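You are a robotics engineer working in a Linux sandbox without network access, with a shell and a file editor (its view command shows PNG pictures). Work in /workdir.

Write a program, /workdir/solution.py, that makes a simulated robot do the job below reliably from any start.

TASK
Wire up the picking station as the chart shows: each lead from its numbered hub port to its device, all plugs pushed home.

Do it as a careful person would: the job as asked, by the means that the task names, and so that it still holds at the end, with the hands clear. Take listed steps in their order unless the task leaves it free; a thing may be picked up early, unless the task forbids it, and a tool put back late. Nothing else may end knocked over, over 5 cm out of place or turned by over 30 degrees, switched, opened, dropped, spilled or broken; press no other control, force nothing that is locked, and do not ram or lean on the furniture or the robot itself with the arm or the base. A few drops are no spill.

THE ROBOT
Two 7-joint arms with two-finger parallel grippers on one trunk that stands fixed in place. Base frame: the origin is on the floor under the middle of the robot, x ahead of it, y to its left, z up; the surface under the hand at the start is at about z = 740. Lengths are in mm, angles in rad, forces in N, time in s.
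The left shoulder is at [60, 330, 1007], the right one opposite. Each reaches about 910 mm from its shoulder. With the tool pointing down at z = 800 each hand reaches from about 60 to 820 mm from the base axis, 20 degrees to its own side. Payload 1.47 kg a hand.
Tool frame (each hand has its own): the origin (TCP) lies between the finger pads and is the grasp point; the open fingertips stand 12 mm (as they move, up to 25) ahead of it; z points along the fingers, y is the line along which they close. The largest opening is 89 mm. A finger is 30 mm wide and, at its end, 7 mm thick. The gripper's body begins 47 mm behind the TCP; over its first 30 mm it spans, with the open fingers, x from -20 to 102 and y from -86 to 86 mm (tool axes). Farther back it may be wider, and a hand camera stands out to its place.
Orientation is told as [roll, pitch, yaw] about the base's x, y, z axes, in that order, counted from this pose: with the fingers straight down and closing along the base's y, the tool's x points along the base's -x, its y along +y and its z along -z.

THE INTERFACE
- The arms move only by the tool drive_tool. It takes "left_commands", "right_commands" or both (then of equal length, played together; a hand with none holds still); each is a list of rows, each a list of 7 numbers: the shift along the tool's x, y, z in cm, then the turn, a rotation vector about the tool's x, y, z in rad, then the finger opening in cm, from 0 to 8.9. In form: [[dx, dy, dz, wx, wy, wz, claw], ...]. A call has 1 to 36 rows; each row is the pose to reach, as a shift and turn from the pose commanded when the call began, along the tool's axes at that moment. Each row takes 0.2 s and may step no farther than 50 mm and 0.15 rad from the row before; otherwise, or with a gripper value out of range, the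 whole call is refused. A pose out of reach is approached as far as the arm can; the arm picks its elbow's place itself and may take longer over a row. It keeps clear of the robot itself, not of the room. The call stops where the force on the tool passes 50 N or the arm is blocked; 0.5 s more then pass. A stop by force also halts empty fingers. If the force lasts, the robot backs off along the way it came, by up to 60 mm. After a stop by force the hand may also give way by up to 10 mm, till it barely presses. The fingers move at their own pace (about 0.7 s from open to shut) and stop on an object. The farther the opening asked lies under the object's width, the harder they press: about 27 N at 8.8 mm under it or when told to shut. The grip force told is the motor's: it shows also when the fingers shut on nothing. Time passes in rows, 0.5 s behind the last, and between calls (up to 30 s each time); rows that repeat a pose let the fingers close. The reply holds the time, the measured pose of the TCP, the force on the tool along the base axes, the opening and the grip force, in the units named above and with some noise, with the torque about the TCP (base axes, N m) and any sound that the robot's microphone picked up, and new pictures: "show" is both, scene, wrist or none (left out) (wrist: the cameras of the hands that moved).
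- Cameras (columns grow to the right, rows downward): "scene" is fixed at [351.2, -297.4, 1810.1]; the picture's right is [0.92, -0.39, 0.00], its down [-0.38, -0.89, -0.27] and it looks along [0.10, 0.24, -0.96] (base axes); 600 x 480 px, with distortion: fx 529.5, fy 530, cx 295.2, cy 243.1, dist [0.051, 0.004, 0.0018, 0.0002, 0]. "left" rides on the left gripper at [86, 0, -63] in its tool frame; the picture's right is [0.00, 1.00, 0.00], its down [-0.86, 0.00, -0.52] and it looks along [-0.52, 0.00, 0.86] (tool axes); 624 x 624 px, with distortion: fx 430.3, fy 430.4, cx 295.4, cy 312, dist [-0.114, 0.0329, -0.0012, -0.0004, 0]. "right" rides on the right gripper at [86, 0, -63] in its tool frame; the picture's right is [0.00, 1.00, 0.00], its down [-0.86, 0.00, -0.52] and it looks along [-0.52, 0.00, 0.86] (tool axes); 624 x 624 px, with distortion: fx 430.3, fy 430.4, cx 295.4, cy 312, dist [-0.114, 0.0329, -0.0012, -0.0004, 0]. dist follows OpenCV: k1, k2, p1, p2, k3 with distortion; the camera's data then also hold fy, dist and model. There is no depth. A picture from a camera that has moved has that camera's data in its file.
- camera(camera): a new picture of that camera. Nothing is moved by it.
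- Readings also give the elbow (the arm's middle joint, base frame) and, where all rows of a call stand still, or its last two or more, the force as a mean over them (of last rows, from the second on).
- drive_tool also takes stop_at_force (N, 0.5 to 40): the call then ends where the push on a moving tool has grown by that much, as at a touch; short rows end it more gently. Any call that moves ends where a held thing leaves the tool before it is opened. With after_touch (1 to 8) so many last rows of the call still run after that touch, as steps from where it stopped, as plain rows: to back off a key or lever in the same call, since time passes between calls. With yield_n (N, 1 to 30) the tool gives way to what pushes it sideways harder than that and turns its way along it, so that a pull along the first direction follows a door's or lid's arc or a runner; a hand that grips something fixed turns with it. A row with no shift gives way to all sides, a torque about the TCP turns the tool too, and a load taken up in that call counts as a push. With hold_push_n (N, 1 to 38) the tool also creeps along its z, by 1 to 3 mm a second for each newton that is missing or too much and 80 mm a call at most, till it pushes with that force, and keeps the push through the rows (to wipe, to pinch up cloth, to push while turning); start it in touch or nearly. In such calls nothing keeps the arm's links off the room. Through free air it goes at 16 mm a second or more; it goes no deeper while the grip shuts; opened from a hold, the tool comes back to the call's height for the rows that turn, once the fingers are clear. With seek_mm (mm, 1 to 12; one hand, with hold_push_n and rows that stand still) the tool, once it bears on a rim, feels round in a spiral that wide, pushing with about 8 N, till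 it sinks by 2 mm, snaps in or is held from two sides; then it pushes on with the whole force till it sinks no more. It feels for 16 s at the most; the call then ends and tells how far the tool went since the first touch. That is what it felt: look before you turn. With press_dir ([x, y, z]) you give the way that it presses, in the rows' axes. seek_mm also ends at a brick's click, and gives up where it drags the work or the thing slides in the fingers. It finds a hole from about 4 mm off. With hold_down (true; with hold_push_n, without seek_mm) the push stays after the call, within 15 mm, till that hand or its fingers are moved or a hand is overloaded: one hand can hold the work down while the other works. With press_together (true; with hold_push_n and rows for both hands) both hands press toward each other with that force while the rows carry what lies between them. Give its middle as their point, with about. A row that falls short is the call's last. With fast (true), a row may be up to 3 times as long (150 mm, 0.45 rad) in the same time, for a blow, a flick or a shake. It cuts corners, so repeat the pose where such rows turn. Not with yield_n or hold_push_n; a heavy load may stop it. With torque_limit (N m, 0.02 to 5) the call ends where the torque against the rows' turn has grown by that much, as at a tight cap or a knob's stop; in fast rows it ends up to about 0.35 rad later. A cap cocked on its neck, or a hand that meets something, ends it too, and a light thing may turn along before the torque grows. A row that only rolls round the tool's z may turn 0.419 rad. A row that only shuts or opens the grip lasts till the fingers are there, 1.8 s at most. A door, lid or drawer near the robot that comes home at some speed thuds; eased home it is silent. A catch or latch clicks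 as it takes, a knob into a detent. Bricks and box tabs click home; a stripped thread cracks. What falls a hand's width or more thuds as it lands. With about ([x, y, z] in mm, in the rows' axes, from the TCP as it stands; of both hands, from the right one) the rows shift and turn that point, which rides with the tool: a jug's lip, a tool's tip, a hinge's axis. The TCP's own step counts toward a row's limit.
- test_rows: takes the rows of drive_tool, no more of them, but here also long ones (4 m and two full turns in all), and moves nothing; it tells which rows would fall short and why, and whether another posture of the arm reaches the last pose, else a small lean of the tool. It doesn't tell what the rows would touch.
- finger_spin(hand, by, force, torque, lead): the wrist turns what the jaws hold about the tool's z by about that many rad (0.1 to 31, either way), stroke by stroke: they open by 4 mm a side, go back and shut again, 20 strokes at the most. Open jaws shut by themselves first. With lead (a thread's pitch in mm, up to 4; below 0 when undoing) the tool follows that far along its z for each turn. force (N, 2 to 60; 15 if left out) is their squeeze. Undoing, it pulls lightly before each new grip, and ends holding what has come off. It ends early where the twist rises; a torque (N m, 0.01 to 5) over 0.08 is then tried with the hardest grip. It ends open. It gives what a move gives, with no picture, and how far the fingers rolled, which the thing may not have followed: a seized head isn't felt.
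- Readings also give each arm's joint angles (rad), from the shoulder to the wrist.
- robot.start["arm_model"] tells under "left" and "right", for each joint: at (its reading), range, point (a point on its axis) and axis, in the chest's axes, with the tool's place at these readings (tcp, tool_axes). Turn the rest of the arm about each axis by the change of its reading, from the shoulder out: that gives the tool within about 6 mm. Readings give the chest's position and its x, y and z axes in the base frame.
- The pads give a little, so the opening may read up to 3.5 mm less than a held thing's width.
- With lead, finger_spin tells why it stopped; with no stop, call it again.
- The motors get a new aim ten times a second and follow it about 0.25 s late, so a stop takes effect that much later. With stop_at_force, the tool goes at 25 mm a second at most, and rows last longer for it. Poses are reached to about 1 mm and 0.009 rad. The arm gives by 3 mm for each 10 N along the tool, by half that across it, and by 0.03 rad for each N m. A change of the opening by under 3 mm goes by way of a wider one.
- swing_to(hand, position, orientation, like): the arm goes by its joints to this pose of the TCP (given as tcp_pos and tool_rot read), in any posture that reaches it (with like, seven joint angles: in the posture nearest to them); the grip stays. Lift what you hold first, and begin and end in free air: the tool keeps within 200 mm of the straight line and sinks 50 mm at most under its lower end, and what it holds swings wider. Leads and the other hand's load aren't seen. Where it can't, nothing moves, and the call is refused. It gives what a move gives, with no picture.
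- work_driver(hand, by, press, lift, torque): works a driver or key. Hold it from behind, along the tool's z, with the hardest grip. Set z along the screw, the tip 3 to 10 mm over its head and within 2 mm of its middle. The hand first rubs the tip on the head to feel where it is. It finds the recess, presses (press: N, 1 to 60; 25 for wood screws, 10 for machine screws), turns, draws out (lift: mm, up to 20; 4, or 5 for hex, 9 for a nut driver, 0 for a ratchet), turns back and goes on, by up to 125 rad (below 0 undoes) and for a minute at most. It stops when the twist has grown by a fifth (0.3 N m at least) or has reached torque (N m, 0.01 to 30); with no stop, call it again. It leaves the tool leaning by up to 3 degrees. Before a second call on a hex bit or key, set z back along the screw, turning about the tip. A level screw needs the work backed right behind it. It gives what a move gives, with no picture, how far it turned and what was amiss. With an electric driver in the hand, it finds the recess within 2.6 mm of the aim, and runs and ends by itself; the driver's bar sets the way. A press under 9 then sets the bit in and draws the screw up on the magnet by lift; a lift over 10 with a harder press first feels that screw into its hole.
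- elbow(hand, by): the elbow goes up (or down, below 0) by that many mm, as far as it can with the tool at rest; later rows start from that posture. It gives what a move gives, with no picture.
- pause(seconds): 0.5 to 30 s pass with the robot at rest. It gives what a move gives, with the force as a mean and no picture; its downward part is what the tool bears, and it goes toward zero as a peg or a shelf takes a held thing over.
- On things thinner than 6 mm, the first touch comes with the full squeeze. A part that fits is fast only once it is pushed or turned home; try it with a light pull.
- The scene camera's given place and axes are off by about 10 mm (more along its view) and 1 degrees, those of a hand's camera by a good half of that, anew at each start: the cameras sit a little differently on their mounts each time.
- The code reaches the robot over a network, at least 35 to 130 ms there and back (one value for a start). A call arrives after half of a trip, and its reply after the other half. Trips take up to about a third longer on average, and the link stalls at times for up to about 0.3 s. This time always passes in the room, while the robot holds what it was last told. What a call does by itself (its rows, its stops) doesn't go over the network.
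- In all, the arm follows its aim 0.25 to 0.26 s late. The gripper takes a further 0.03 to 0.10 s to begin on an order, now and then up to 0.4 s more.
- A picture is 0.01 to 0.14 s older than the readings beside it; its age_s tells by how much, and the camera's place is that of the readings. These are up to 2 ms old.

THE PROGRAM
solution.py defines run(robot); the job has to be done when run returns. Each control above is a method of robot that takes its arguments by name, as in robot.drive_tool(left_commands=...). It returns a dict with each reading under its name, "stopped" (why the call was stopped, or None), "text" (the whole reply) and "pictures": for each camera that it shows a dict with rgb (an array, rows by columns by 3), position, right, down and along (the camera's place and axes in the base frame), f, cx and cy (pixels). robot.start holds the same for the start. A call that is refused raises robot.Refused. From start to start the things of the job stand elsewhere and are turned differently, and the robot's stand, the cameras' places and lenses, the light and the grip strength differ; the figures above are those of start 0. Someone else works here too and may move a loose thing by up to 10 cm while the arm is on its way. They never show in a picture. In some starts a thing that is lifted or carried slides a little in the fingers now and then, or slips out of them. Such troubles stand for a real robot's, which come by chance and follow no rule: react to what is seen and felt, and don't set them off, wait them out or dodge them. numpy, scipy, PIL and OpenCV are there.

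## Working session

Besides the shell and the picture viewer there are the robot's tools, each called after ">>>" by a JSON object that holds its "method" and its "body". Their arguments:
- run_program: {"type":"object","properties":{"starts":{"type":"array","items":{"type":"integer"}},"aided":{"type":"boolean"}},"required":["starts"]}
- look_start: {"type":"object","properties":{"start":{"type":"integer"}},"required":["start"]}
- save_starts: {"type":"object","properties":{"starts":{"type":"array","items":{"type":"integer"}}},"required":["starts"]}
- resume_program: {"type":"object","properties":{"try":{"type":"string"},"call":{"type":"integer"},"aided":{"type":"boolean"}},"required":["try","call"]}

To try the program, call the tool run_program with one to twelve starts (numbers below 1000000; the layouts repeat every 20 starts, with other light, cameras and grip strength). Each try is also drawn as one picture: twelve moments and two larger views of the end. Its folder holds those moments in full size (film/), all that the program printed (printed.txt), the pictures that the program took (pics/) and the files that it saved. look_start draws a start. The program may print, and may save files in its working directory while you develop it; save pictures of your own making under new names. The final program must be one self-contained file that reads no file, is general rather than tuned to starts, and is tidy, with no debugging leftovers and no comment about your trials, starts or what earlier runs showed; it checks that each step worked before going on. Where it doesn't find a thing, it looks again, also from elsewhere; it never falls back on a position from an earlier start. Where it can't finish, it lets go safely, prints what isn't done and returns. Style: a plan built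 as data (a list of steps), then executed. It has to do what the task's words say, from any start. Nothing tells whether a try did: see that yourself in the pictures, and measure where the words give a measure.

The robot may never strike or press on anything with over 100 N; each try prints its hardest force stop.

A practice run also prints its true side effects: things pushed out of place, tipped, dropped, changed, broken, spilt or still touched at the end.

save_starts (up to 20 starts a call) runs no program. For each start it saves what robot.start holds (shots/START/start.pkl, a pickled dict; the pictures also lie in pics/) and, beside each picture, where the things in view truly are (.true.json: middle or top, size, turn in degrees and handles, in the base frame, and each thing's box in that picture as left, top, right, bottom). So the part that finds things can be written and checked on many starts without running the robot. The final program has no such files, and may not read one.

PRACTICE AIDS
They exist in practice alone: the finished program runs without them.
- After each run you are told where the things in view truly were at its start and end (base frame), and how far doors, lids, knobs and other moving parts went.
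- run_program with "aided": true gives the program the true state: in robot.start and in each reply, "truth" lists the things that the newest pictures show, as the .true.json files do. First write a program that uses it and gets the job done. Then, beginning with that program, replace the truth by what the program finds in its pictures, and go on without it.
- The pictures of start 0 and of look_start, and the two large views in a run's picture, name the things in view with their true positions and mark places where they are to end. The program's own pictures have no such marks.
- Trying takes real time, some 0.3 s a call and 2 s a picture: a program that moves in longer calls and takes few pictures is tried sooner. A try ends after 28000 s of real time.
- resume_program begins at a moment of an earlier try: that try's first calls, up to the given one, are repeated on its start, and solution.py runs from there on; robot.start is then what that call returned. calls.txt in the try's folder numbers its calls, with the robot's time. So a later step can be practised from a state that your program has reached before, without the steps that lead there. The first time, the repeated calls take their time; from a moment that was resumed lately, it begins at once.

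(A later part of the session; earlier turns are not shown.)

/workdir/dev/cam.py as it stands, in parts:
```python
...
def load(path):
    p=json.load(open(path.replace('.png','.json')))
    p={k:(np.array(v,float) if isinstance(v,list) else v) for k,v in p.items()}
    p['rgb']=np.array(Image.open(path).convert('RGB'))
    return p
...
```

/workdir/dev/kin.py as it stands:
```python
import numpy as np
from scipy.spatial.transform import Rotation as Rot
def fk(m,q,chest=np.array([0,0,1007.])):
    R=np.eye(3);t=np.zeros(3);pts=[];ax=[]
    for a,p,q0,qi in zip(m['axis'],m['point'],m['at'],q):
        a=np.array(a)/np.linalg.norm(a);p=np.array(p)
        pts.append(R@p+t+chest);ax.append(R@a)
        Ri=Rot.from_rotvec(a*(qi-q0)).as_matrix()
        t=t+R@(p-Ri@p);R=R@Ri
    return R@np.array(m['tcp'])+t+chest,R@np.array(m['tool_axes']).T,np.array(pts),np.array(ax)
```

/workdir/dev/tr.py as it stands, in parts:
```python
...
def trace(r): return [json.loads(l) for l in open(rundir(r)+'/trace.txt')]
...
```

```bash
cd /workdir/dev; python3 -c "
import pickle
s=pickle.load(open('../shots/0/start.pkl','rb'))
print(s.keys())
import pprint; pprint.pprint(s['arm_model'],width=200)
"; cat ../runs/009_start1*/printed.txt | cut -c1-240
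```

```text
dict_keys(['stopped', 'text', 'time_s', 'left_tcp_pos', 'left_tool_rot', 'left_force', 'left_wrist_torque', 'left_width', 'left_grasp_force', 'left_joint angles', 'left_elbow', 'right_tcp_pos', 'right_tool_rot', 'right_force', 'right_wrist_torque', 'right_width', 'right_grasp_force', 'right_joint angles', 'right_elbow', 'chest position', 'chest axes', 'pictures', 'arm_model'])
{'left': {'at': [1.05086, -0.42918, -0.37734, 2.0073, -0.15411, 1.53694, -2.43142],
          'axis': [[0.0, 0.0, -1.0], [0.8678, 0.4968, 0.0], [0.2068, -0.3612, -0.9093], [0.6404, 0.7526, -0.1533], [-0.7578, 0.6517, 0.0338], [0.652, 0.7582, 0.0001], [-0.0001, -0.0001, 1.0]],
          'point': [[60.0, 330.0, 0.0], [60.0, 330.0, 0.0], [-0.6, 435.8, 266.4], [38.3, 406.9, 286.7], [307.5, 191.1, 351.7], [307.5, 191.1, 351.7], [365.1, 141.5, 254.7]],
          'range': [[-3.05433, 3.05433], [-2.02458, 2.05949], [-3.05433, 3.05433], [-0.05236, 3.15905], [-3.05433, 3.05433], [-1.65806, 3.10669], [-3.05433, 3.05433]],
          'slides': [False, False, False, False, False, False, False],
          'tcp': [365.1, 141.5, 104.9],
          'tool_axes': [[-1.0, 0.0, -0.0001], [0.0, 1.0, 0.0001], [0.0001, 0.0001, -1.0]]},
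 'right': {'at': [1.09624, -0.5873, -0.42359, 2.07973, -0.23021, 1.6064, -2.41257],
           'axis': [[0.0, 0.0, 1.0], [-0.8895, 0.457, 0.0], [-0.2532, -0.4929, 0.8324], [-0.6546, 0.7209, 0.2278], [0.7454, 0.6656, 0.0355], [-0.666, 0.7459, -0.0002], [0.0002, -0.0002, -1.0]],
           'point': [[60.0, -330.0, 0.0], [60.0, -330.0, 0.0], [-14.2, -474.4, 243.9], [23.2, -448.9, 270.4], [288.3, -235.8, 358.0], [288.3, -235.8, 358.0], [345.0, -185.2, 261.0]],
           'range': [[-3.05433, 3.05433], [-2.02458, 2.05949], [-3.05433, 3.05433], [-0.05236, 3.15905], [-3.05433, 3.05433], [-1.65806, 3.10669], [-3.05433, 3.05433]],
           'slides': [False, False, False, False, False, False, False],
           'tcp': [345.0, -185.3, 111.2],
           'tool_axes': [[-1.0, 0.0001, -0.0002], [0.0001, 1.0, -0.0002], [0.0002, -0.0002, -1.0]]}}
== find_station () call 0 t 0.0
station 7.968155765770859
== calibrate () call 0 t 0.0
calibration [643.9  -48.65 739.65   0.     0.    -0.  ] 0.35 [ 7.59 -1.33 -1.59  0.01 -0.    0.01] [-2.93 -0.15 -2.81  0.01 -0.01  0.01]
calibration [643.9  -48.65 739.65   0.     0.    -0.  ] 0.35 [ 7.59 -1.33 -1.59  0.01 -0.    0.01] [-2.93 -0.15 -2.81  0.01 -0.01  0.01]
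  table 740.2 [-0.2  0.1  1.1] [ 463.9  -279.2   765.2    -0.     -0.     -1.57]
calibration [643.83 -48.61 740.18   0.     0.    -0.  ] 0.31 [ 7.88 -1.53 -2.27  0.   -0.    0.01] [-2.95  0.27 -3.31  0.01 -0.01  0.01]
== wire ('red',) call 17 t 43.6
  overview #19 re[-45.7, 206.5, 6.5]r0.00p0.00h-62m0.10 re[-84.5, 185.8, 6.5]r0.00p0.00h-64m0.14
  close #22 re[-47.5, 205.1, 7.7]r0.07p0.01h-62m0.10 re[-86.6, 184.5, 8.1]r0.00p0.01h-63m0.11
  grip HUB 1 left sides (-5.5, 0) 27 [554.87 140.53 769.33   0.    -0.01   2.05] 2.09 0.0 True
  grip HUB 1 left sides (-5.5, 0) 27 [554.87 140.53 769.33   0.    -0.01   2.05] 2.09 0.0 True
  gripped [ 0.03 -0.03  0.47  0.   -0.    0.  ] 16.8 [-0.04  0.14 -0.04]
  in hand [ -5.49   0.   -21.47   0.    -0.     3.14] [ 1.9   0.79 -3.21  0.    0.01 -0.01] [0.39] [0.15] [609.6, 66.5, 855.2, 0.0, -0.004, 3.1380000000000003]
   heard 29 snap
  pushed [ 2.64 -1.39  1.45 -0.   -0.    0.  ] [-10.27   1.36   5.45] snap False
  overview #32 re[-20.6, 199.6, 6.5]r0.00p0.00h11m0.10
  close #35 re[-20.3, 199.1, 6.5]r0.00p0.00h11m0.14
  grip GRIPPER DRIVE left sides (-5.5, 0) 27 [614.54 148.31 768.16   0.     0.17  -2.95] 2.32 0.0 True
  grip GRIPPER DRIVE left sides (-5.5, 0) 27 [614.54 148.31 768.16   0.     0.17  -2.95] 2.32 0.0 True
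  gripped [ 0.06 -0.21 -0.16 -0.    0.    0.  ] 16.5 [-0.04  0.   -0.03]
  in hand [ -5.36   0.   -22.58   0.     0.17   3.14] [ 2.21  0.34 -1.59  0.   -0.08  0.01] [0.43] [0.3] [606.2, 246.8, 854.7, 0.002, 0.175, 3.141]
   heard 44 snap
  pushed [ 2.82 -0.62 -0.1   0.   -0.01 -0.  ] [-9.28 -0.04  3.32] snap False
== wire ('yellow',) call 46 t 112.9
  overview #48 ye[-74.3, -165.2, 6.5]r0.00p0.00h96m0.15 ye[-118.2, -168.3, 6.5]r0.00p0.00h97m0.17
  close #51 ye[-74.4, -165.7, 6.5]r0.00p0.00h94m0.12 ye[-118.3, -169.0, 6.5]r0.00p0.00h95m0.12
  grip SIGNAL LAMP right sides (-5.5, 0) 27 [ 569.76 -220.51  767.68    0.      0.     -1.5 ] 1.93 0.0 False
  grip SIGNAL LAMP right sides (-5.5, 0) 27 [ 570.03 -224.53  770.14    0.      0.17   -1.5 ] 2.41 0.0 True
  gripped [-0.73  0.23  0.46  0.    0.   -0.01] 16.9 [-0.05 -0.12  0.2 ]
  in hand [ -5.05   0.   -25.15   0.     0.17  -3.14] [ 3.6  -0.77 -1.66  0.    0.09 -0.  ] [0.38] [0.16] [606.8, -434.2, 856.4, 0.0, 0.171, -3.141185307179586]
   heard 60 snap
  pushed [ 2.55 -0.49 -0.   -0.   -0.01 -0.  ] [-9.29  0.41  3.43] snap False
  overview #63 ye[-118.1, -167.9, 6.5]r0.00p0.00h94m0.19
  close #66 ye[-118.1, -168.8, 6.5]r0.00p0.00h95m0.13
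  grip HUB 6 right sides (-5.5, 0) 27 [ 526.19 -223.75  767.68    0.      0.     -1.49] 1.98 0.0 True
  grip HUB 6 right sides (-5.5, 0) 27 [ 526.19 -223.75  767.68    0.      0.     -1.49] 1.98 0.0 True
  gripped [ 0.01 -0.05 -0.18  0.    0.   -0.  ] 16.9 [ 0.   -0.18  0.03]
  in hand [ -5.51   0.   -20.83   0.     0.    -3.14] [ 3.58 -0.46 -1.31  0.    0.02  0.01] [0.36] [0.17] [610.1, -164.5, 855.9, 0.005, 0.005, -3.141]
   heard 73 snap
  pushed [ 2.83 -0.23  0.2   0.   -0.01  0.  ] [-10.83  -2.23   4.63] snap False
== wire ('orange',) call 75 t 191.3
  overview #76 or[-92.4, 50.9, 6.5]r0.00p0.00h78m0.14 or[-135.6, 60.0, 6.5]r0.00p0.00h79m0.16
  close #81 or[-88.9, 50.2, 6.5]r0.00p0.00h78m0.14 or[-132.3, 59.6, 6.5]r0.00p0.00h79m0.17
  grip WRIST CAMERA right sides (-5.5, 0) 27 [553.78  -4.67 767.68   0.     0.    -1.79] 1.97 0.0 True
  grip WRIST CAMERA right sides (-5.5, 0) 27 [553.78  -4.67 767.68   0.     0.    -1.79] 1.97 0.0 True
  gripped [ 0.62  0.37  0.02 -0.    0.01  0.  ] 17.2 [-0.31 -0.21  0.27]
  in hand [ -4.9    0.   -21.05   0.     0.     3.14] [ 2.76 -0.63 -1.85  0.    0.04 -0.01] [0.29] [0.15] [610.2, -254.7, 856.9, 0.002, 0.006, -3.142185307179586]
   heard 91 snap
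  pushed [ 2.59 -0.25  0.1   0.   -0.01  0.  ] [-12.14  -0.33   6.1 ] snap False
  overview #95 or[-124.4, -2.3, 6.5]r0.00p0.00h77m0.15
  close #99 or[-126.4, 0.3, 6.5]r0.00p0.00h75m0.15
  grip HUB 5 right sides (-5.5, 0) 27 [515.95 -54.65 770.48   0.     0.    -1.84] 2.17 0.0 True
  grip HUB 5 right sides (-5.5, 0) 27 [515.95 -54.65 770.48   0.     0.    -1.84] 2.17 0.0 True
  gripped [ 0.25 -0.15 -0.18  0.01 -0.   -0.  ] 17.4 [ 0.11 -0.02  0.04]
  in hand [ -5.62   0.   -23.61   0.    -0.    -3.14] [ 2.53 -0.66 -1.66  0.    0.09  0.01] [0.3] [0.15] [611.1, -118.3, 855.0, 0.0, 0.0, -3.1421853071795867]
   heard 108 snap
  pushed [ 2.15  0.05  0.4   0.   -0.01 -0.  ] [-12.7   -1.41   5.92] snap False
== wire ('white',) call 110 t 291.1
  overview #111 wh[-232.2, -193.0, 6.5]r0.00p0.00h97m0.29 wh[-274.6, -202.6, 6.5]r0.00p0.00h99m0.33
  close #114 wh[-273.7, -203.1, 11.3]r-1.08p-0.09h102m0.24 wh[-231.0, -194.1, 6.5]r0.00p0.00h98m0.27
  grip FORCE SENSOR right sides (-5.5, 0) 27 [ 413.61 -249.25  767.68    0.      0.     -1.43] 1.9 0.0 True
  grip FORCE SENSOR right sides (-5.5, 0) 27 [ 413.61 -249.25  767.68    0.      0.     -1.43] 1.9 0.0 True
  gripped [-0.41 -0.55  0.42 -0.01 -0.   -0.  ] 17.3 [-0.25  0.14 -0.15]
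  in hand [ -6.08   0.   -21.39   0.    -0.    -3.14] [ 0.92 -0.04  0.88  0.   -0.11 -0.01] [0.77] [0.69] [604.7, -344.3, 854.6, 0.0, -0.004, -3.135]
   heard 122 snap
  pushed [ 1.98 -0.13  0.   -0.   -0.01 -0.  ] [-14.68   1.26   5.04] snap True
  overview #125 wh[-272.6, -200.9, 6.5]r0.00p0.00h106m0.34
  close #128 wh[-272.4, -202.6, 6.5]r0.00p0.00h107m0.28
  grip HUB 4 right sides (-5.5, 0) 27 [ 372.99 -257.55  767.68    0.      0.     -1.28] 2.08 0.0 True
  grip HUB 4 right sides (-5.5, 0) 27 [ 372.99 -257.55  767.68    0.      0.     -1.28] 2.08 0.0 True
  gripped [-0.39  0.75 -0.28  0.   -0.    0.  ] 16.9 [-0.15  0.17  0.49]
  in hand [ -4.73   0.   -20.71   0.    -0.     3.14] [ 0.57 -0.03  0.61  0.   -0.09 -0.01] [0.7] [0.63] [605.8, -73.0, 855.2, 0.002, -0.003, -3.136]
   heard 136 snap
  pushed [ 1.15  0.11  0.1   0.   -0.01 -0.  ] [-0.5  0.3  0.2] snap True
== wire ('green',) call 138 t 372.6
  overview #140 gr[-217.2, -103.1, 6.5]r0.00p0.00h-118m0.17 gr[-177.7, -121.1, 6.5]r0.00p0.00h-118m0.27
  close #145 gr[-218.2, -102.6, 6.5]r0.00p0.00h-116m0.13 gr[-179.0, -120.8, 6.5]r0.00p0.00h-116m0.20
  grip ARM LINK left boot (-31, 0) 12 [ 474.68 -140.73  768.06   -0.2     0.      1.11] 11.28 7.55 False
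  grip ARM LINK left sides (-5.5, 0) 22 [ 464.63 -159.51  771.19   -0.2     0.17    1.11] 38.83 35.25 True
  shift to [-108.96  -20.75    6.5 ] 4.254267017586289
  gripped [-0.78  0.13  0.24  0.    0.    0.  ] 7.7 [0.32 0.   0.25]
  overview #157 gr[-218.0, -99.4, 6.5]r0.00p0.00h-108m0.17 gr[-89.8, -35.0, 6.5]r0.00p0.00h-72m0.26
  close #160 gr[-88.8, -35.9, 6.5]r0.00p0.00h-72m0.21
  grip ARM LINK left boot (-31, 0) 12 [545.19 -56.23 766.18   0.     0.     1.89] 2.99 0.0 False
  grip ARM LINK left sides (-5.5, 0) 22 [550.88 -73.27 769.43   0.     0.32   1.89] 7.96 4.75 True
  shift to [-88.82  44.06   6.5 ] 5.034589336067541
  gripped [-0.09 -0.37 -0.18 -0.01  0.   -0.  ] 7.7 [-0.16 -0.05 -0.28]
  overview #172 gr[-76.2, 46.0, 6.5]r0.00p0.00h-40m0.11 gr[-218.3, -97.4, 6.5]r0.00p0.00h-104m0.16
  close #175 gr[-74.6, 44.0, 6.5]r0.00p0.00h-40m0.11
  grip ARM LINK left sides (-5.5, 0) 27 [562.22   0.21 768.16   0.     0.17   2.44] 2.38 0.0 True
  grip ARM LINK left sides (-5.5, 0) 27 [562.22   0.21 768.16   0.     0.17   2.44] 2.38 0.0 True
  gripped [-0.72  0.09 -0.26  0.   -0.   -0.  ] 17.2 [0.14 0.05 0.43]
  in hand [ -6.09   0.   -22.57   0.     0.17  -3.14] [ 2.03  0.57 -3.7   0.   -0.04 -0.  ] [0.41] [0.28] [602.0, 155.6, 856.2, 0.002, 0.169, 3.1461853071795858]
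   heard 185 snap
  pushed [ 0.06 -0.3   0.4  -0.01 -0.   -0.  ] [-1.3  0.6 -0.2] snap True
  overview #189 gr[-197.1, -52.4, 6.5]r0.00p0.00h-108m0.15
  close #192 gr[-197.0, -52.9, 6.5]r0.00p0.00h-106m0.11
  grip HUB 3 right sides (-5.5, 0) 27 [448.35 -97.42 767.68   0.     0.     1.29] 2.15 0.0 True
  grip HUB 3 right sides (-5.5, 0) 27 [448.35 -97.42 767.68   0.     0.     1.29] 2.15 0.0 True
  gripped [-0.05  0.52  0.32 -0.   -0.    0.  ] 17.1 [-0.13 -0.03  0.23]
  in hand [ -6.07   0.   -21.3    0.    -0.     3.14] [ 0.02 -0.44 -0.46  0.   -0.03  0.01] [0.31] [0.26] [606.2, -27.3, 854.0, -0.002, -0.008, -3.1431853071795857]
   heard 201 snap
  pushed [ 0.46  0.29  0.1   0.01 -0.01  0.01] [-0.9  0.4 -1.4] snap True
== wire ('blue',) call 203 t 552.4
  overview #205 bl[-188.4, 252.4, 6.5]r0.00p0.00h-79m0.14 bl[-231.4, 242.5, 6.5]r0.00p0.00h-79m0.16
  close #208 bl[-233.2, 239.8, 6.5]r0.00p0.00h-78m0.14 bl[-190.1, 250.1, 6.5]r0.00p0.00h-77m0.14
  grip BIN CAMERA left sides (-5.5, 0) 27 [452.45 205.8  767.68   0.     0.     1.8 ] 1.9 0.0 True
  grip BIN CAMERA left sides (-5.5, 0) 27 [452.45 205.8  767.68   0.     0.     1.8 ] 1.9 0.0 True
  gripped [ 0.15  0.   -0.18  0.   -0.01 -0.  ] 17.3 [-0.26  0.14  0.08]
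  in hand [ -5.57   0.   -20.79   0.    -0.01  -3.14] [ 0.09  0.11 -0.57  0.   -0.03  0.01] [0.35] [0.31] [610.2, 336.1, 854.7, -0.002, -0.007, 3.143185307179586]
   heard 216 snap
  pushed [ 2.12  0.11  0.2  -0.   -0.01  0.  ] [-12.89  -0.58   5.68] snap False
  overview #219 bl[-228.9, 239.8, 6.5]r0.00p0.00h-94m0.20
  close #222 bl[-230.6, 238.3, 8.8]r0.08p0.01h-91m0.14
  grip HUB 2 left sides (-5.5, 0) 27 [413.34 194.   770.    -0.    -0.01   1.55] 2.16 0.0 True
  grip HUB 2 left sides (-5.5, 0) 27 [413.34 194.   770.    -0.    -0.01   1.55] 2.16 0.0 True
  gripped [ 0.26 -0.    0.1  -0.    0.    0.  ] 17.3 [-0.09  0.04  0.35]
  in hand [ -5.48   0.   -21.11   0.     0.     3.14] [ 0.25  0.64 -2.26  0.    0.   -0.01] [0.35] [0.22] [610.1, 18.3, 854.1, -0.005, -0.002, 3.1360000000000006]
  pushed [-5.13 -1.04  1.82 -0.   -0.01  0.  ] [-2.5  0.5  3.4] None True
   heard 231 snap
  sought [ 3.57 -0.34  2.92 -0.01 -0.05 -0.01] [-7.9   1.75  2.99] snap stopped in row 3 (left hand): it sank and bears again, or is held from two sides; the commanded pose is now the measured one
== inspect () call 233 t 637.9
  inspect SIGNAL LAMP -0.0 [0.1 0.1] 235
  inspect WRIST CAMERA 0.0 [0.09 0.09] 235
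  inspect FORCE SENSOR 0.2 [0.16 0.17] 235
  inspect HUB 6 -0.6 [0.15 0.15] 236
  inspect HUB 5 -0.3 [0.19 0.19] 236
  inspect HUB 4 -0.4 [0.19 0.21] 236
  inspect HUB 1 -2.5 [0.1 0.1] 238
  inspect HUB 3 -2.3 [0.14 0.14] 238
  inspect HUB 2 -2.1 [0.1 0.1] 238
  inspect GRIPPER DRIVE -2.2 [0.09 0.09] 239
  inspect ARM LINK -2.2 [0.1 0.1] 239
  inspect BIN CAMERA -2.3 [0.12 0.12] 239
== park () call 239 t 660.0
== end () call 240 t 664.0
```

```bash
cd /workdir/dev; python3 -c "
import pickle,numpy as np
np.set_printoptions(precision=2,suppress=True,linewidth=200)
for i in range(20):
    s=pickle.load(open(f'../shots/{i}/start.pkl','rb'))
    print(i,*[f\"{np.array(s[k+'_tcp_pos']).round()} {np.array(s[k+'_tool_rot'])} {np.array(s[k+'_joint angles'])} |\" for k in ('left','right')], s['chest position'])
"
python3 - <<'E'
import sys; sys.path.insert(0,'/workdir/dev')
from tr import *
for t in trace('009_start6')[:16]: print(t['n'],t['side'],t.get('joint angles'),t.get('elbow'))
E
```

```text
0 [ 365.  141. 1112.] [0. 0. 0.] [ 1.05 -0.43 -0.38  2.01 -0.15  1.54 -2.43] | [ 345. -185. 1118.] [0. 0. 0.] [ 1.1  -0.59 -0.42  2.08 -0.23  1.61 -2.41] | [-0.1, -0.0, 1007.0]
1 [ 436.  156. 1038.] [0. 0. 0.] [ 0.7  -0.23 -0.24  2.07 -0.05  1.29 -2.66] | [ 416. -262. 1122.] [0. 0. 0.] [ 1.44 -0.68 -0.82  1.93 -0.48  1.7  -2.46] | [-0.0, 0.1, 1006.9]
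2 [ 375.  112. 1120.] [0. 0. 0.] [ 0.69 -0.31 -0.07  1.92 -0.02  1.53 -2.52] | [ 378. -266. 1083.] [0. 0. 0.] [ 1.28 -0.78 -0.7   2.16 -0.47  1.62 -2.43] | [-0.1, 0.1, 1007.1]
3 [ 391.  248. 1092.] [0. 0. 0.] [ 0.61 -0.48 -0.27  2.12 -0.13  1.49 -2.77] | [ 436. -156. 1064.] [ 0. -0.  0.] [ 1.5  -0.39 -0.89  1.98 -0.3   1.41 -2.44] | [-0.1, -0.1, 1006.8]
4 [ 422.  191. 1033.] [0. 0. 0.] [ 0.68 -0.32 -0.27  2.16 -0.09  1.29 -2.69] | [ 440. -144. 1035.] [0. 0. 0.] [ 1.46 -0.32 -0.88  2.04 -0.25  1.31 -2.47] | [0.1, 0.0, 1007.1]
5 [ 386.   66. 1083.] [0. 0. 0.] [ 0.58 -0.2   0.09  1.92  0.02  1.42 -2.48] | [ 338. -198. 1116.] [0. 0. 0.] [ 1.11 -0.64 -0.44  2.11 -0.26  1.62 -2.4 ] | [0.0, -0.0, 1007.1]
6 [ 462.   20. 1120.] [ 0. -0.  0.] [ 0.45  0.13  0.22  1.45 -0.03  1.56 -2.46] | [ 440. -425. 1059.] [ 0. -0.  0.] [-1.2  -0.45  0.77  2.07  0.31  1.41  2.61] | [-0.1, -0.1, 1006.8]
7 [ 385.   72. 1109.] [0. 0. 0.] [ 0.58 -0.21  0.07  1.85  0.02  1.5  -2.48] | [ 374. -273. 1101.] [0. 0. 0.] [ 1.28 -0.79 -0.68  2.12 -0.47  1.68 -2.44] | [0.2, -0.0, 1007.1]
8 [ 381.   91. 1078.] [0. 0. 0.] [ 0.87 -0.27 -0.2   2.   -0.05  1.41 -2.45] | [ 391. -247. 1052.] [0. 0. 0.] [ 1.3  -0.73 -0.75  2.22 -0.47  1.51 -2.42] | [0.1, -0.0, 1007.0]
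9 [ 432.  166. 1065.] [0. 0. 0.] [ 0.69 -0.25 -0.24  2.02 -0.06  1.37 -2.67] | [ 381. -262. 1070.] [0. 0. 0.] [ 1.28 -0.78 -0.72  2.19 -0.48  1.58 -2.43] | [0.1, 0.0, 1007.0]
10 [ 446.  125. 1047.] [0. 0. 0.] [ 0.92 -0.16 -0.4   1.97 -0.06  1.32 -2.6 ] | [ 410. -214. 1094.] [0. 0. 0.] [ 1.38 -0.58 -0.77  2.02 -0.39  1.56 -2.44] | [0.2, -0.1, 1006.9]
11 [ 371.  125. 1117.] [0. 0. 0.] [ 1.05 -0.37 -0.37  1.95 -0.13  1.54 -2.43] | [ 393. -244. 1092.] [0. 0. 0.] [ 1.33 -0.69 -0.73  2.09 -0.44  1.6  -2.43] | [-0.1, -0.1, 1006.9]
12 [ 461.   41. 1027.] [0. 0. 0.] [ 0.43  0.05  0.2   1.81 -0.01  1.28 -2.51] | [ 359. -292. 1086.] [0. 0. 0.] [ 1.26 -0.9  -0.67  2.2  -0.51  1.7  -2.42] | [0.1, 0.1, 1007.0]
13 [ 379.   98. 1105.] [0. 0. 0.] [ 0.88 -0.28 -0.21  1.93 -0.06  1.49 -2.46] | [ 397. -238. 1056.] [0. 0. 0.] [ 1.32 -0.69 -0.76  2.19 -0.46  1.5  -2.42] | [-0.0, -0.3, 1006.9]
14 [ 443.  135. 1063.] [0. 0. 0.] [ 1.24 -0.22 -0.68  1.95 -0.14  1.37 -2.55] | [ 415. -205. 1030.] [0. 0. 0.] [ 1.39 -0.57 -0.83  2.19 -0.42  1.38 -2.42] | [0.0, -0.1, 1007.0]
15 [ 382.   84. 1114.] [0. 0. 0.] [ 0.66 -0.24 -0.01  1.87 -0.    1.51 -2.49] | [ 467. -316. 1040.] [0. 0. 0.] [ 1.15 -0.45 -0.93  2.07 -0.36  1.37 -2.79] | [0.0, 0.0, 1007.0]
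16 [ 480.  107. 1019.] [0. 0. 0.] [ 0.43 -0.01  0.06  1.9   0.    1.25 -2.65] | [ 391. -247. 1112.] [0. 0. 0.] [ 1.34 -0.69 -0.71  2.03 -0.43  1.66 -2.44] | [-0.2, 0.1, 1007.0]
17 [ 435.  159. 1054.] [0. 0. 0.] [ 0.7  -0.24 -0.24  2.03 -0.06  1.34 -2.66] | [ 408. -219. 1079.] [0. 0. 0.] [ 1.36 -0.6  -0.77  2.08 -0.41  1.53 -2.43] | [-0.0, 0.0, 1006.9]
18 [ 446.  121. 1046.] [0. 0. 0.] [ 0.73 -0.14 -0.22  1.96 -0.03  1.31 -2.62] | [ 455. -380. 1063.] [0. 0. 0.] [-1.07 -0.41  0.77  2.04  0.29  1.41  2.75] | [-0.1, 0.2, 1007.1]
19 [ 391.  -17. 1103.] [0. 0. 0.] [ 0.71  0.01  0.1   1.64 -0.    1.49 -2.33] | [ 385. -452. 1076.] [0. 0. 0.] [-1.11 -0.55  0.56  2.15  0.29  1.48  2.49] | [0.1, 0.1, 1006.9]
1 left [0.386, -0.974, 0.124, 2.829, -0.136, 1.009, -2.416] [-139.0, 406.0, 1212.8]
2 right [-0.644, -1.506, 0.784, 2.742, 0.859, 1.445, 2.986] [-147.3, -126.0, 1064.1]
3 right [-1.89, -1.384, 0.7, 2.388, 0.756, 1.96, 2.953] [179.5, -72.8, 1102.6]
4 left [0.112, -0.105, 0.803, 2.529, -0.595, 0.539, -1.616] [62.9, 292.4, 1301.7]
5 left [0.178, -0.01, 0.552, 2.506, 0.347, 0.307, -2.447] [97.3, 296.4, 1297.2]
6 left [0.422, 0.522, 0.483, 1.653, -0.377, 1.421, -1.925] [222.0, 229.4, 1235.1]
7 left [0.344, 0.096, 0.424, 2.293, -0.405, 0.806, -1.297] [123.4, 284.4, 1293.8]
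8 left [0.234, -0.365, 0.209, 2.908, -0.599, 0.344, -1.864] [3.5, 330.8, 1297.7]
9 left [0.04, -0.822, -0.291, 2.468, -0.215, 1.473, -2.08] [-119.2, 351.8, 1243.9]
10 right [-1.288, -2.014, 0.902, 2.717, 1.206, 2.0, 2.911] [19.7, -52.4, 909.5]
11 right [-1.286, -1.597, 1.225, 2.656, 1.635, 1.834, 2.684] [26.8, -36.2, 1017.7]
12 right [-1.391, -1.726, 1.26, 2.091, 1.133, 1.892, 2.878] [56.0, -34.3, 978.7]
13 right [-1.428, -2.018, 1.133, 2.342, 1.417, 2.063, 3.063] [69.3, -52.1, 897.9]
14 right [-1.229, -1.852, 1.344, 2.786, 1.536, 1.62, 2.688] [12.1, -44.4, 936.3]
15 right [-1.47, -2.019, 1.178, 2.63, 1.433, 1.899, 3.06] [80.3, -56.5, 898.6]
16 right [-1.48, -2.009, 1.171, 2.623, 1.417, 1.902, 3.061] [84.1, -50.8, 901.6]
```

```bash
cd /workdir/dev; python3 - <<'E'
import sys; sys.path.insert(0,'/workdir/dev')
from tr import *
import numpy as np
np.set_printoptions(precision=2,suppress=True,linewidth=200)
for r in ('009_start1',):
  for t in trace(r):
    if 'joint angles' not in t: continue
    sg=1 if t['side']=='left' else -1
    p=np.array(t['tcp_pos']);b=np.arctan2(p[1]-330*sg,p[0]-60)
    if t['n']%3==0: print(t['n'],t['side'][0],p.round(),np.array(t['tool_rot']),'rel %.2f'%((sg*(t['tool_rot'][2]-b))%(2*np.pi)),np.array(t['joint angles']),np.array(t['elbow']).round())
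E
```

```text
3 l [560.  52. 866.] [-0.35 -0.1   0.31] rel 0.82 [ 0.26  0.29  0.22  2.1   0.27  0.45 -2.62] [ 187.  285. 1275.]
6 l [523. 241. 840.] [ 0.   -0.4   0.31] rel 0.50 [ 0.43  0.07 -0.24  2.48 -0.64  0.29 -2.05] [ 128.  312. 1297.]
9 r [ 562. -169.  865.] [ 0.35 -0.1  -0.29] rel 0.60 [ 0.44  0.19 -0.18  2.21  0.56  0.55 -3.06] [ 160. -291. 1286.]
12 r [ 528. -360.  840.] [ 0.   -0.4  -0.29] rel 0.22 [ 0.45  0.06 -0.53  2.56 -0.35  0.15 -2.59] [ 129. -326. 1298.]
15 r [ 463. -279.  786.] [-0.   -0.01 -1.57] rel 1.70 [ 0.69  0.16 -0.55  2.48  0.15  0.54 -1.55] [ 150. -293. 1290.]
18 r [ 299. -430. 1040.] [ 0.01 -0.   -1.2 ] rel 0.81 [ 0.42 -0.95 -0.52  2.45 -0.42  1.57 -1.84] [-122. -439. 1215.]
21 l [535. 187. 855.] [ 0.   -0.    2.03] rel 2.32 [ 0.08  0.24  0.22  2.09 -0.07  0.82 -0.77] [ 176.  309. 1277.]
24 l [555. 140. 770.] [ 0.   -0.02  2.05] rel 2.41 [ 0.18  0.5   0.2   1.98 -0.17  0.68 -0.61] [ 241.  287. 1238.]
30 l [627.  65. 808.] [-0.   -0.01 -3.14] rel 3.58 [ 0.39  0.7   0.06  1.5  -0.05  0.94  0.46] [ 272.  242. 1194.]
33 l [566.  99. 854.] [-0.01 -0.   -2.96] rel 3.75 [ 0.39  0.41  0.05  1.83 -0.03  0.9   0.63] [ 211.  265. 1254.]
36 l [612. 147. 788.] [ 0.    0.17 -2.95] rel 3.66 [ 0.36  0.52 -0.02  1.92 -0.14  0.56  0.65] [ 239.  263. 1236.]
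39 l [615. 148. 768.] [-0.    0.17 -2.95] rel 3.65 [ 0.36  0.57 -0.03  1.92 -0.15  0.51  0.66] [ 252.  257. 1226.]
45 l [624. 245. 806.] [0.   0.16 3.14] rel 3.29 [ 0.15  0.45  0.01  1.99 -0.05  0.54  0.19] [ 233.  306. 1246.]
48 r [ 574. -298.  999.] [ 0.   -0.    3.14] rel 3.20 [ 0.37  0.14 -0.33  1.78  0.04  1.23  0.03] [ 152. -314. 1290.]
51 r [ 514. -210.  855.] [ 0.    0.   -1.46] rel 1.72 [ 0.33  0.15 -0.07  2.21  0.02  0.79 -1.44] [ 152. -302. 1290.]
54 r [ 569. -224.  771.] [ 0.    0.17 -1.5 ] rel 1.70 [ 0.18  0.46 -0.03  2.05  0.31  0.64 -1.73] [ 235. -299. 1245.]
60 r [ 623. -435.  809.] [-0.    0.16  3.14] rel 2.96 [ 0.17  0.49 -0.39  1.96  0.37  0.59 -0.45] [ 241. -317. 1243.]
63 r [ 574. -216. 1002.] [-0.    0.    3.14] rel 3.36 [ 0.52  0.18 -0.33  1.73  0.07  1.24  0.18] [ 157. -294. 1286.]
66 r [ 470. -212.  854.] [ 0.    0.   -1.49] rel 1.77 [ 0.4   0.03 -0.12  2.36  0.01  0.75 -1.37] [ 117. -312. 1300.]
69 r [ 526. -224.  768.] [ 0.    0.   -1.49] rel 1.71 [ 0.34  0.36 -0.11  2.22  0.07  0.56 -1.49] [ 209. -284. 1262.]
72 r [ 610. -164.  806.] [ 0.01  0.   -3.14] rel 3.43 [ 0.56  0.56 -0.3   1.78  0.21  0.83  0.16] [ 235. -239. 1229.]
75 r [ 630. -164.  875.] [0.   0.   3.14] rel 3.42 [ 0.54  0.52 -0.31  1.63  0.18  1.02  0.17] [ 231. -247. 1239.]
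78 l [569.  46. 885.] [-0.   0.  -2.3] rel 4.50 [ 0.2   0.48  0.37  1.67 -0.2   1.03  1.48] [ 233.  273. 1243.]
81 l [502.  30. 855.] [ 0.   -0.   -1.93] rel 4.95 [ 0.28  0.36  0.34  1.94 -0.15  0.87  1.92] [ 201.  270. 1263.]
84 r [554.  -4. 788.] [ 0.01  0.   -1.78] rel 2.37 [ 0.85  0.65 -0.32  1.7   0.25  0.83 -0.93] [ 215. -176. 1209.]
87 r [ 610. -255.  857.] [0.   0.01 3.14] rel 3.28 [ 0.73  0.5  -0.68  1.83  0.38  0.94 -0.11] [ 213. -238. 1245.]
90 r [ 611. -255.  807.] [0.   0.01 3.14] rel 3.28 [ 0.71  0.59 -0.65  1.86  0.46  0.84 -0.17] [ 230. -227. 1228.]
93 r [ 631. -254.  875.] [ 0.    0.   -3.14] rel 3.27 [ 0.69  0.54 -0.67  1.71  0.38  1.02 -0.11] [ 222. -238. 1237.]
96 l [ 298.  430. 1039.] [-0.01  0.    1.2 ] rel 0.80 [ 0.2  -0.87 -0.4   2.47 -0.29  1.5  -1.99] [-123.  388. 1234.]
99 r [468. -29. 854.] [ 0.  -0.  -1.8] rel 2.44 [ 1.21  0.32 -0.6   2.05  0.23  0.84 -0.87] [ 135. -218. 1270.]
102 r [516. -55. 791.] [-0.    0.   -1.84] rel 2.38 [ 1.05  0.52 -0.55  1.97  0.4   0.75 -1.03] [ 174. -180. 1239.]
105 r [ 611. -118.  855.] [0.   0.   3.14] rel 3.51 [ 0.99  0.67 -0.79  1.65  0.54  1.05  0.04] [ 207. -173. 1214.]
108 r [ 626. -119.  809.] [ 0.   -0.01 -3.14] rel 3.50 [ 0.93  0.79 -0.74  1.58  0.61  1.02  0.  ] [ 231. -161. 1186.]
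111 r [ 572. -209. 1000.] [-0.01 -0.   -3.14] rel 3.37 [ 1.1   0.29 -0.99  1.73  0.26  1.26  0.05] [ 148. -251. 1279.]
114 r [ 354. -240.  855.] [ 0.    0.   -1.45] rel 1.75 [ 0.95 -0.47 -0.69  2.75 -0.41  0.81 -1.09] [  31. -429. 1288.]
117 r [ 413. -250.  768.] [ 0.    0.   -1.43] rel 1.65 [ 1.09  0.12 -0.83  2.64  0.21  0.43 -1.64] [ 127. -285. 1292.]
123 r [ 626. -345.  807.] [-0.   -0.01  3.14] rel 3.12 [ 0.68  0.72 -0.84  1.77  0.65  0.96 -0.43] [ 256. -224. 1201.]
126 r [ 422. -226.  854.] [ 0.   -0.01 -1.29] rel 1.57 [ 1.32 -0.25 -1.04  2.53 -0.33  0.76 -1.32] [  94. -386. 1295.]
129 r [ 373. -258.  789.] [-0.    0.   -1.28] rel 1.50 [ 1.27 -0.23 -1.12  2.76 -0.42  0.52 -1.34] [  93. -382. 1299.]
132 r [ 373. -257.  767.] [ 0.   -0.   -1.27] rel 1.50 [ 1.42 -0.09 -1.24  2.78 -0.23  0.4  -1.47] [ 108. -346. 1300.]
135 r [607. -73. 805.] [ 0.   -0.    3.14] rel 3.58 [ 1.07  0.83 -0.82  1.59  0.68  1.03  0.04] [ 207. -137. 1177.]
138 r [626. -74. 874.] [ 0.   -0.01  3.14] rel 3.57 [ 1.    0.79 -0.83  1.43  0.6   1.2   0.1 ] [ 218. -154. 1191.]
141 l [ 299.  430. 1040.] [-0.01  0.    1.2 ] rel 0.81 [ 0.17 -0.85 -0.38  2.46 -0.28  1.5  -2.  ] [-125.  380. 1236.]
144 r [ 459. -116.  856.] [0.   0.   1.71] rel 5.07 [ 0.62  0.1  -0.13  2.27  0.02  0.78  1.91] [ 131. -289. 1293.]
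147 r [ 300. -430. 1041.] [ 0.   0.  -1.2] rel 0.80 [ 0.67 -1.06 -0.63  2.42 -0.54  1.67 -1.68] [-107. -498. 1186.]
150 l [ 474. -140.  768.] [-0.2   0.    1.11] rel 1.96 [ 0.71  0.68  0.17  1.74 -0.34  0.56 -0.92] [ 225.  178. 1202.]
153 l [544. -41. 769.] [-0.2   0.    1.11] rel 1.77 [ 0.48  0.63  0.19  1.84 -0.31  0.5  -1.15] [ 244.  221. 1212.]
156 l [ 302.  430. 1041.] [-0.   0.   1.2] rel 0.81 [-0.01 -0.8  -0.26  2.46 -0.19  1.46 -2.12] [-117.  344. 1247.]
159 r [537. -32. 856.] [ 0.   -0.    1.88] rel 4.96 [ 0.97  0.47 -0.48  1.8   0.27  0.93  1.64] [ 177. -200. 1248.]
162 r [ 300. -430. 1040.] [ 0.01  0.   -1.2 ] rel 0.80 [ 0.74 -1.11 -0.65  2.42 -0.58  1.71 -1.62] [ -99. -520. 1176.]
165 l [545. -57. 766.] [-0.01  0.    1.89] rel 2.56 [ 0.46  0.77  0.26  1.56 -0.25  0.84 -0.43] [ 265.  211. 1186.]
168 l [545.  23. 766.] [-0.01  0.    1.89] rel 2.46 [ 0.33  0.63  0.26  1.8  -0.23  0.73 -0.53] [ 259.  246. 1215.]
171 l [ 298.  429. 1040.] [-0.   0.   1.2] rel 0.81 [-0.04 -0.81 -0.25  2.47 -0.18  1.47 -2.13] [-116.  334. 1246.]
174 r [526.  33. 856.] [0.   0.   2.44] rel 4.50 [ 1.06  0.57 -0.49  1.66  0.31  0.99  1.17] [ 176. -167. 1229.]
177 l [561.   3. 786.] [0.   0.16 2.44] rel 3.01 [ 0.33  0.58  0.26  1.86 -0.22  0.56  0.01] [ 248.  252. 1222.]
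180 l [562.   0. 768.] [0.   0.17 2.44] rel 3.02 [ 0.34  0.62  0.25  1.86 -0.23  0.52  0.02] [ 257.  248. 1215.]
183 l [601. 156. 806.] [ 0.    0.17 -3.14] rel 3.46 [ 0.26  0.45  0.07  1.99 -0.16  0.55  0.45] [ 224.  283. 1250.]
186 l [620. 155. 807.] [0.   0.17 3.14] rel 3.44 [ 0.25  0.49  0.07  1.92 -0.15  0.58  0.43] [ 237.  280. 1240.]
189 r [ 574.   -6. 1000.] [-0.    0.    3.13] rel 3.71 [ 0.9   0.51 -0.48  1.31  0.24  1.38  0.43] [ 195. -202. 1241.]
192 r [502. -95. 854.] [-0.    0.    1.86] rel 4.91 [ 1.07  0.29 -0.61  2.07  0.23  0.83  1.61] [ 149. -232. 1269.]
195 r [449. -98. 769.] [0.   0.   1.29] rel 5.53 [ 1.11  0.36 -0.56  2.3   0.35  0.57  2.14] [ 148. -211. 1266.]
198 r [606. -27. 854.] [-0.   -0.01  3.14] rel 3.65 [ 0.72  0.66 -0.29  1.47  0.21  1.05  0.39] [ 235. -197. 1210.]
201 r [624. -26. 807.] [ 0.01 -0.01 -3.13] rel 3.63 [ 0.68  0.78 -0.26  1.4   0.22  1.    0.36] [ 258. -188. 1179.]
204 r [ 301. -429. 1041.] [-0.   0.  -1.2] rel 0.81 [ 0.48 -0.95 -0.55  2.44 -0.44  1.59 -1.81] [-121. -451. 1210.]
207 l [444. 258. 856.] [0.   0.   1.77] rel 1.96 [ 0.01 -0.09  0.17  2.49  0.03  0.74 -1.2 ] [  87.  322. 1303.]
210 l [453. 206. 788.] [-0.   0.   1.8] rel 2.11 [ 0.08  0.15  0.22  2.46 -0.06  0.53 -0.99] [ 152.  314. 1289.]
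213 l [610. 336. 855.] [-0.   -0.01 -3.14] rel 3.13 [ 0.    0.39 -0.01  1.86  0.    0.9  -0.01] [ 223.  333. 1259.]
216 l [626. 335. 806.] [-0.   -0.02 -3.14] rel 3.13 [ 0.    0.53 -0.01  1.8   0.01  0.83 -0.01] [ 250.  333. 1235.]
219 l [ 574.  201. 1001.] [0.   0.   3.14] rel 3.38 [ 0.17  0.18  0.08  1.72 -0.01  1.24  0.25] [ 161.  308. 1285.]
222 l [468. 176. 855.] [-0.   0.   1.5] rel 1.86 [ 0.29  0.05  0.07  2.33 -0.    0.75 -1.28] [ 127.  307. 1296.]
225 l [414. 194. 770.] [-0.   -0.01  1.56] rel 1.92 [ 0.29  0.11  0.07  2.58 -0.03  0.45 -1.19] [ 142.  303. 1291.]
231 l [628.  19. 809.] [-0.01 -0.04  3.13] rel 3.64 [ 0.5   0.81 -0.01  1.3   0.02  1.07  0.48] [ 279.  210. 1169.]
234 l [ 301.  430. 1038.] [-0.  -0.   1.2] rel 0.81 [ 0.21 -0.86 -0.4   2.46 -0.3   1.5  -1.98] [-123.  389. 1235.]
237 r [ 300. -429. 1041.] [ 0.   0.  -1.2] rel 0.81 [ 0.56 -1.   -0.58  2.43 -0.48  1.62 -1.75] [-115. -471. 1202.]
240 l [ 300.  430. 1040.] [-0.  -0.   1.2] rel 0.80 [ 0.15 -0.84 -0.36  2.46 -0.27  1.49 -2.02] [-122.  376. 1240.]
```

```bash
cd /workdir/dev; ls ../shots/6 ../shots/6/pics; python3 - <<'E'
import json,glob
j=json.load(open(glob.glob('/workdir/shots/6/pics/*scene.true.json')[0]))
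print(json.dumps(j)[:3000])
E
```

```text
../shots/6:
pics
start.pkl

../shots/6/pics:
000_left.json
000_left.png
000_left.true.json
000_right.json
000_right.png
000_right.true.json
000_scene.json
000_scene.png
000_scene.true.json
{"time_s": 0.0, "things": [{"name": "blue lead", "centre": [292.0, 169.0, 744.0], "corners": [[241.0, 80.0, 746.0], [270.0, 79.0, 746.0], [336.0, 241.0, 746.0], [302.0, 248.0, 748.0]], "top_z": 748.0, "box": [137, 313, 230, 348]}, {"name": "blue plug", "centre": [233.0, 60.0, 746.0], "size": [17.0, 13.0, 47.0], "yaw": 158.0, "tilt": 90, "foot_top_z": [740.0, 753.0], "box": [230, 343, 255, 355]}, {"name": "blue plug", "centre": [260.0, 60.0, 746.0], "size": [17.0, 13.0, 47.0], "yaw": 153.0, "tilt": 90, "foot_top_z": [740.0, 753.0], "box": [227, 329, 252, 341]}, {"name": "red lead", "centre": [353.0, 234.0, 743.0], "corners": [[338.0, 315.0, 742.0], [335.0, 137.0, 748.0], [372.0, 137.0, 746.0], [369.0, 312.0, 742.0]], "top_z": 748.0, "box": [99, 288, 194, 327]}, {"name": "red plug", "centre": [335.0, 115.0, 747.0], "size": [17.0, 13.0, 48.0], "yaw": 180.0, "tilt": 88, "foot_top_z": [740.0, 754.0], "box": [193, 298, 218, 310]}, {"name": "red plug", "centre": [372.0, 116.0, 746.0], "size": [17.0, 13.0, 48.0], "yaw": 180.0, "tilt": 90, "foot_top_z": [740.0, 753.0], "box": [191, 281, 215, 293]}, {"name": "green lead", "centre": [230.0, -113.0, 742.0], "corners": [[185.0, -44.0, 742.0], [241.0, -212.0, 746.0], [283.0, -197.0, 746.0], [213.0, -30.0, 742.0]], "top_z": 746.0, "box": [289, 298, 376, 364]}, {"name": "green plug", "centre": [249.0, -234.0, 746.0], "size": [17.0, 13.0, 51.0], "yaw": -161.0, "tilt": 90, "foot_top_z": [740.0, 753.0], "box": [375, 301, 398, 319]}, {"name": "green plug", "centre": [291.0, -220.0, 746.0], "size": [17.0, 13.0, 51.0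], "yaw": -161.0, "tilt": 90, "foot_top_z": [740.0, 753.0], "box": [362, 284, 386, 300]}, {"name": "orange lead", "centre": [332.0, -197.0, 742.0], "corners": [[308.0, -273.0, 742.0], [344.0, -278.0, 742.0], [364.0, -112.0, 746.0], [324.0, -93.0, 746.0]], "top_z": 746.0, "box": [310, 258, 400, 293]}, {"name": "orange plug", "centre": [333.0, -74.0, 746.0], "size": [17.0, 13.0, 47.0], "yaw": -26.0, "tilt": 90, "foot_top_z": [740.0, 753.0], "box": [287, 280, 311, 292]}, {"name": "orange plug", "centre": [373.0, -93.0, 746.0], "size": [17.0, 13.0, 47.0], "yaw": -26.0, "tilt": 90, "foot_top_z": [740.0, 753.0], "box": [292, 261, 315, 272]}, {"name": "white lead", "centre": [312.0, -444.0, 742.0], "corners": [[271.0, -353.0, 746.0], [313.0, -526.0, 742.0], [348.0, -519.0, 742.0], [314.0, -344.0, 746.0]], "top_z": 746.0, "box": [431, 239, 510, 289]}, {"name": "white plug", "centre": [266.0, -329.0, 746.0], "size": [17.0, 13.0, 52.0], "yaw": 11.0, "tilt": 90, "foot_top_z": [740.0, 753.0], "box": [418, 286, 442, 299]}, {"name": "white plug", "centre": [310.0, -321.0, 746.0], "size": [17.0, 13.0, 52.0], "yaw": 11.0, "tilt": 90, "foot_top_z": [740.0, 753.0], "box": [408, 267, 431, 280]}, {"name": "yellow lead", "centre": [422.0, -388.0, 742.0], "corners": [[397.0, -292.0, 746.0], [405.0, -468.0, 742.0], [441.0, -466.0, 742.0], [441.0, -291.0, 746.0]], "top_z": 746.0, "box": [389, 203, 475, 239]}]}
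```

```bash
cd /workdir/dev; python3 - <<'E'
import json,glob,numpy as np
for i in range(20):
    P={}
    for f in glob.glob(f'/workdir/shots/{i}/pics/*.true.json'):
        for t in json.load(open(f))['things']:
            if 'plug' in t['name']: P[(t['name'][:2],*t['centre'])]=t
    out=[]
    for (c,x,y,z),t in sorted(P.items()):
        l=np.hypot(x-60,y-330);r=np.hypot(x-60,y+330)
        out.append((round(min(l,r)),round(max(l,r)),c,x,y))
    print(i,len(P),sorted(out)[:3],'ymax',min(o[4] for o in out),max(o[4] for o in out))
E
python3 - <<'E'
import sys,pickle; sys.path.insert(0,'/workdir/dev')
from kin import *
from scipy.optimize import least_squares
m=pickle.load(open('/workdir/shots/0/start.pkl','rb'))['arm_model']['left']
np.set_printoptions(precision=2,suppress=True)
lo,hi=np.array(m['range']).T
for z in (768,855,900,1000):
  for pitch in (0,0.17):
    q=np.array([0,0.1,0,2.5,0,0.5,0.]);
    for s in range(400,60,-10):
        def f(q):
            p,R,_,_=fk(m,q); 
            Rt=Rot.from_euler('xyz',[0,pitch,np.pi]).as_matrix()@np.diag([-1,1,-1.])
            return np.r_[p-[60+s,330,z],200*Rot.from_matrix(R@Rt.T).as_rotvec(),5*q[2]]
        r=least_squares(f,q,bounds=(lo+.02,hi-.02));
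        if np.abs(r.fun).max()>1: break
        q=r.x
    print(z,pitch,'min stretch',s+10,q)
E
```

```text
0 10 [(320, 696, 'wh', 377.0, -290.0), (364, 712, 'wh', 421.0, -284.0), (379, 642, 'bl', 417.0, 203.0)] ymax -290.0 222.0
1 10 [(321, 660, 'wh', 371.0, -252.0), (365, 672, 'wh', 414.0, -241.0), (378, 630, 'bl', 412.0, 192.0)] ymax -252.0 202.0
2 10 [(288, 697, 'wh', 347.0, -305.0), (332, 709, 'wh', 390.0, -298.0), (340, 559, 'gr', 348.0, -149.0)] ymax -305.0 215.0
3 10 [(314, 655, 'bl', 364.0, 250.0), (359, 658, 'bl', 405.0, 230.0), (380, 477, 'gr', 331.0, 63.0)] ymax -73.0 299.0
4 10 [(271, 628, 'wh', 317.0, -243.0), (274, 601, 'bl', 310.0, 217.0), (309, 630, 'bl', 352.0, 228.0)] ymax -243.0 247.0
5 10 [(246, 625, 'wh', 293.0, -250.0), (290, 632, 'wh', 335.0, -239.0), (333, 518, 'bl', 318.0, 119.0)] ymax -250.0 186.0
6 10 [(206, 690, 'wh', 266.0, -329.0), (212, 595, 'gr', 249.0, -234.0), (250, 697, 'wh', 310.0, -321.0)] ymax -329.0 116.0
7 10 [(214, 628, 'wh', 264.0, -264.0), (225, 548, 'gr', 235.0, -189.0), (257, 641, 'wh', 308.0, -261.0)] ymax -264.0 127.0
8 10 [(244, 670, 'wh', 301.0, -295.0), (287, 678, 'wh', 344.0, -286.0), (302, 593, 'gr', 331.0, -197.0)] ymax -295.0 143.0
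9 10 [(315, 633, 'wh', 358.0, -228.0), (354, 661, 'wh', 401.0, -236.0), (358, 572, 'bl', 370.0, 151.0)] ymax -236.0 190.0
10 10 [(310, 650, 'wh', 359.0, -247.0), (321, 578, 'bl', 341.0, 175.0), (352, 673, 'wh', 403.0, -249.0)] ymax -249.0 175.0
11 10 [(318, 580, 'wh', 339.0, -178.0), (336, 545, 'bl', 337.0, 139.0), (343, 618, 'wh', 377.0, -200.0)] ymax -200.0 156.0
12 10 [(238, 669, 'wh', 296.0, -296.0), (279, 697, 'wh', 338.0, -309.0), (288, 601, 'gr', 322.0, -211.0)] ymax -309.0 183.0
13 10 [(263, 640, 'wh', 313.0, -258.0), (297, 546, 'bl', 303.0, 159.0), (298, 674, 'wh', 353.0, -277.0)] ymax -277.0 159.0
14 10 [(233, 576, 'wh', 260.0, -210.0), (245, 628, 'bl', 293.0, 253.0), (272, 593, 'wh', 304.0, -210.0)] ymax -210.0 253.0
15 10 [(371, 550, 'bl', 369.0, 125.0), (377, 667, 'wh', 423.0, -230.0), (404, 517, 'gr', 376.0, -79.0)] ymax -230.0 125.0
16 10 [(311, 591, 'wh', 338.0, -191.0), (347, 619, 'wh', 381.0, -199.0), (366, 505, 'bl', 338.0, 92.0)] ymax -199.0 225.0
17 10 [(280, 689, 'wh', 338.0, -300.0), (322, 715, 'wh', 381.0, -309.0), (329, 606, 'bl', 360.0, 196.0)] ymax -309.0 196.0
18 10 [(330, 804, 'wh', 381.0, -407.0), (333, 548, 'bl', 336.0, 144.0), (360, 587, 'gr', 379.0, -163.0)] ymax -407.0 184.0
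19 10 [(258, 724, 'wh', 318.0, -346.0), (265, 619, 'gr', 308.0, -237.0), (302, 737, 'wh', 362.0, -342.0)] ymax -346.0 139.0
768 0 min stretch 220 [ 0.   -0.39 -0.    3.12  0.    0.41 -0.  ]
768 0.17 min stretch 260 [ 0.   -0.28 -0.    3.13  0.    0.13 -0.  ]
855 0 min stretch 180 [-0.   -1.1  -0.    3.14  0.    1.1  -0.  ]
855 0.17 min stretch 230 [ 0.12 -0.98 -0.18  3.14 -0.21  0.81  0.14]
900 0 min stretch 80 [-0.   -1.97 -0.    3.14  0.    1.98 -0.  ]
900 0.17 min stretch 180 [ 0.11 -1.46 -0.12  3.14 -0.14  1.3   0.11]
1000 0 min stretch 80 [-0.   -1.61 -0.    2.8   0.    1.95 -0.  ]
1000 0.17 min stretch 80 [-0.   -1.83 -0.    2.84  0.    1.96 -0.  ]
```

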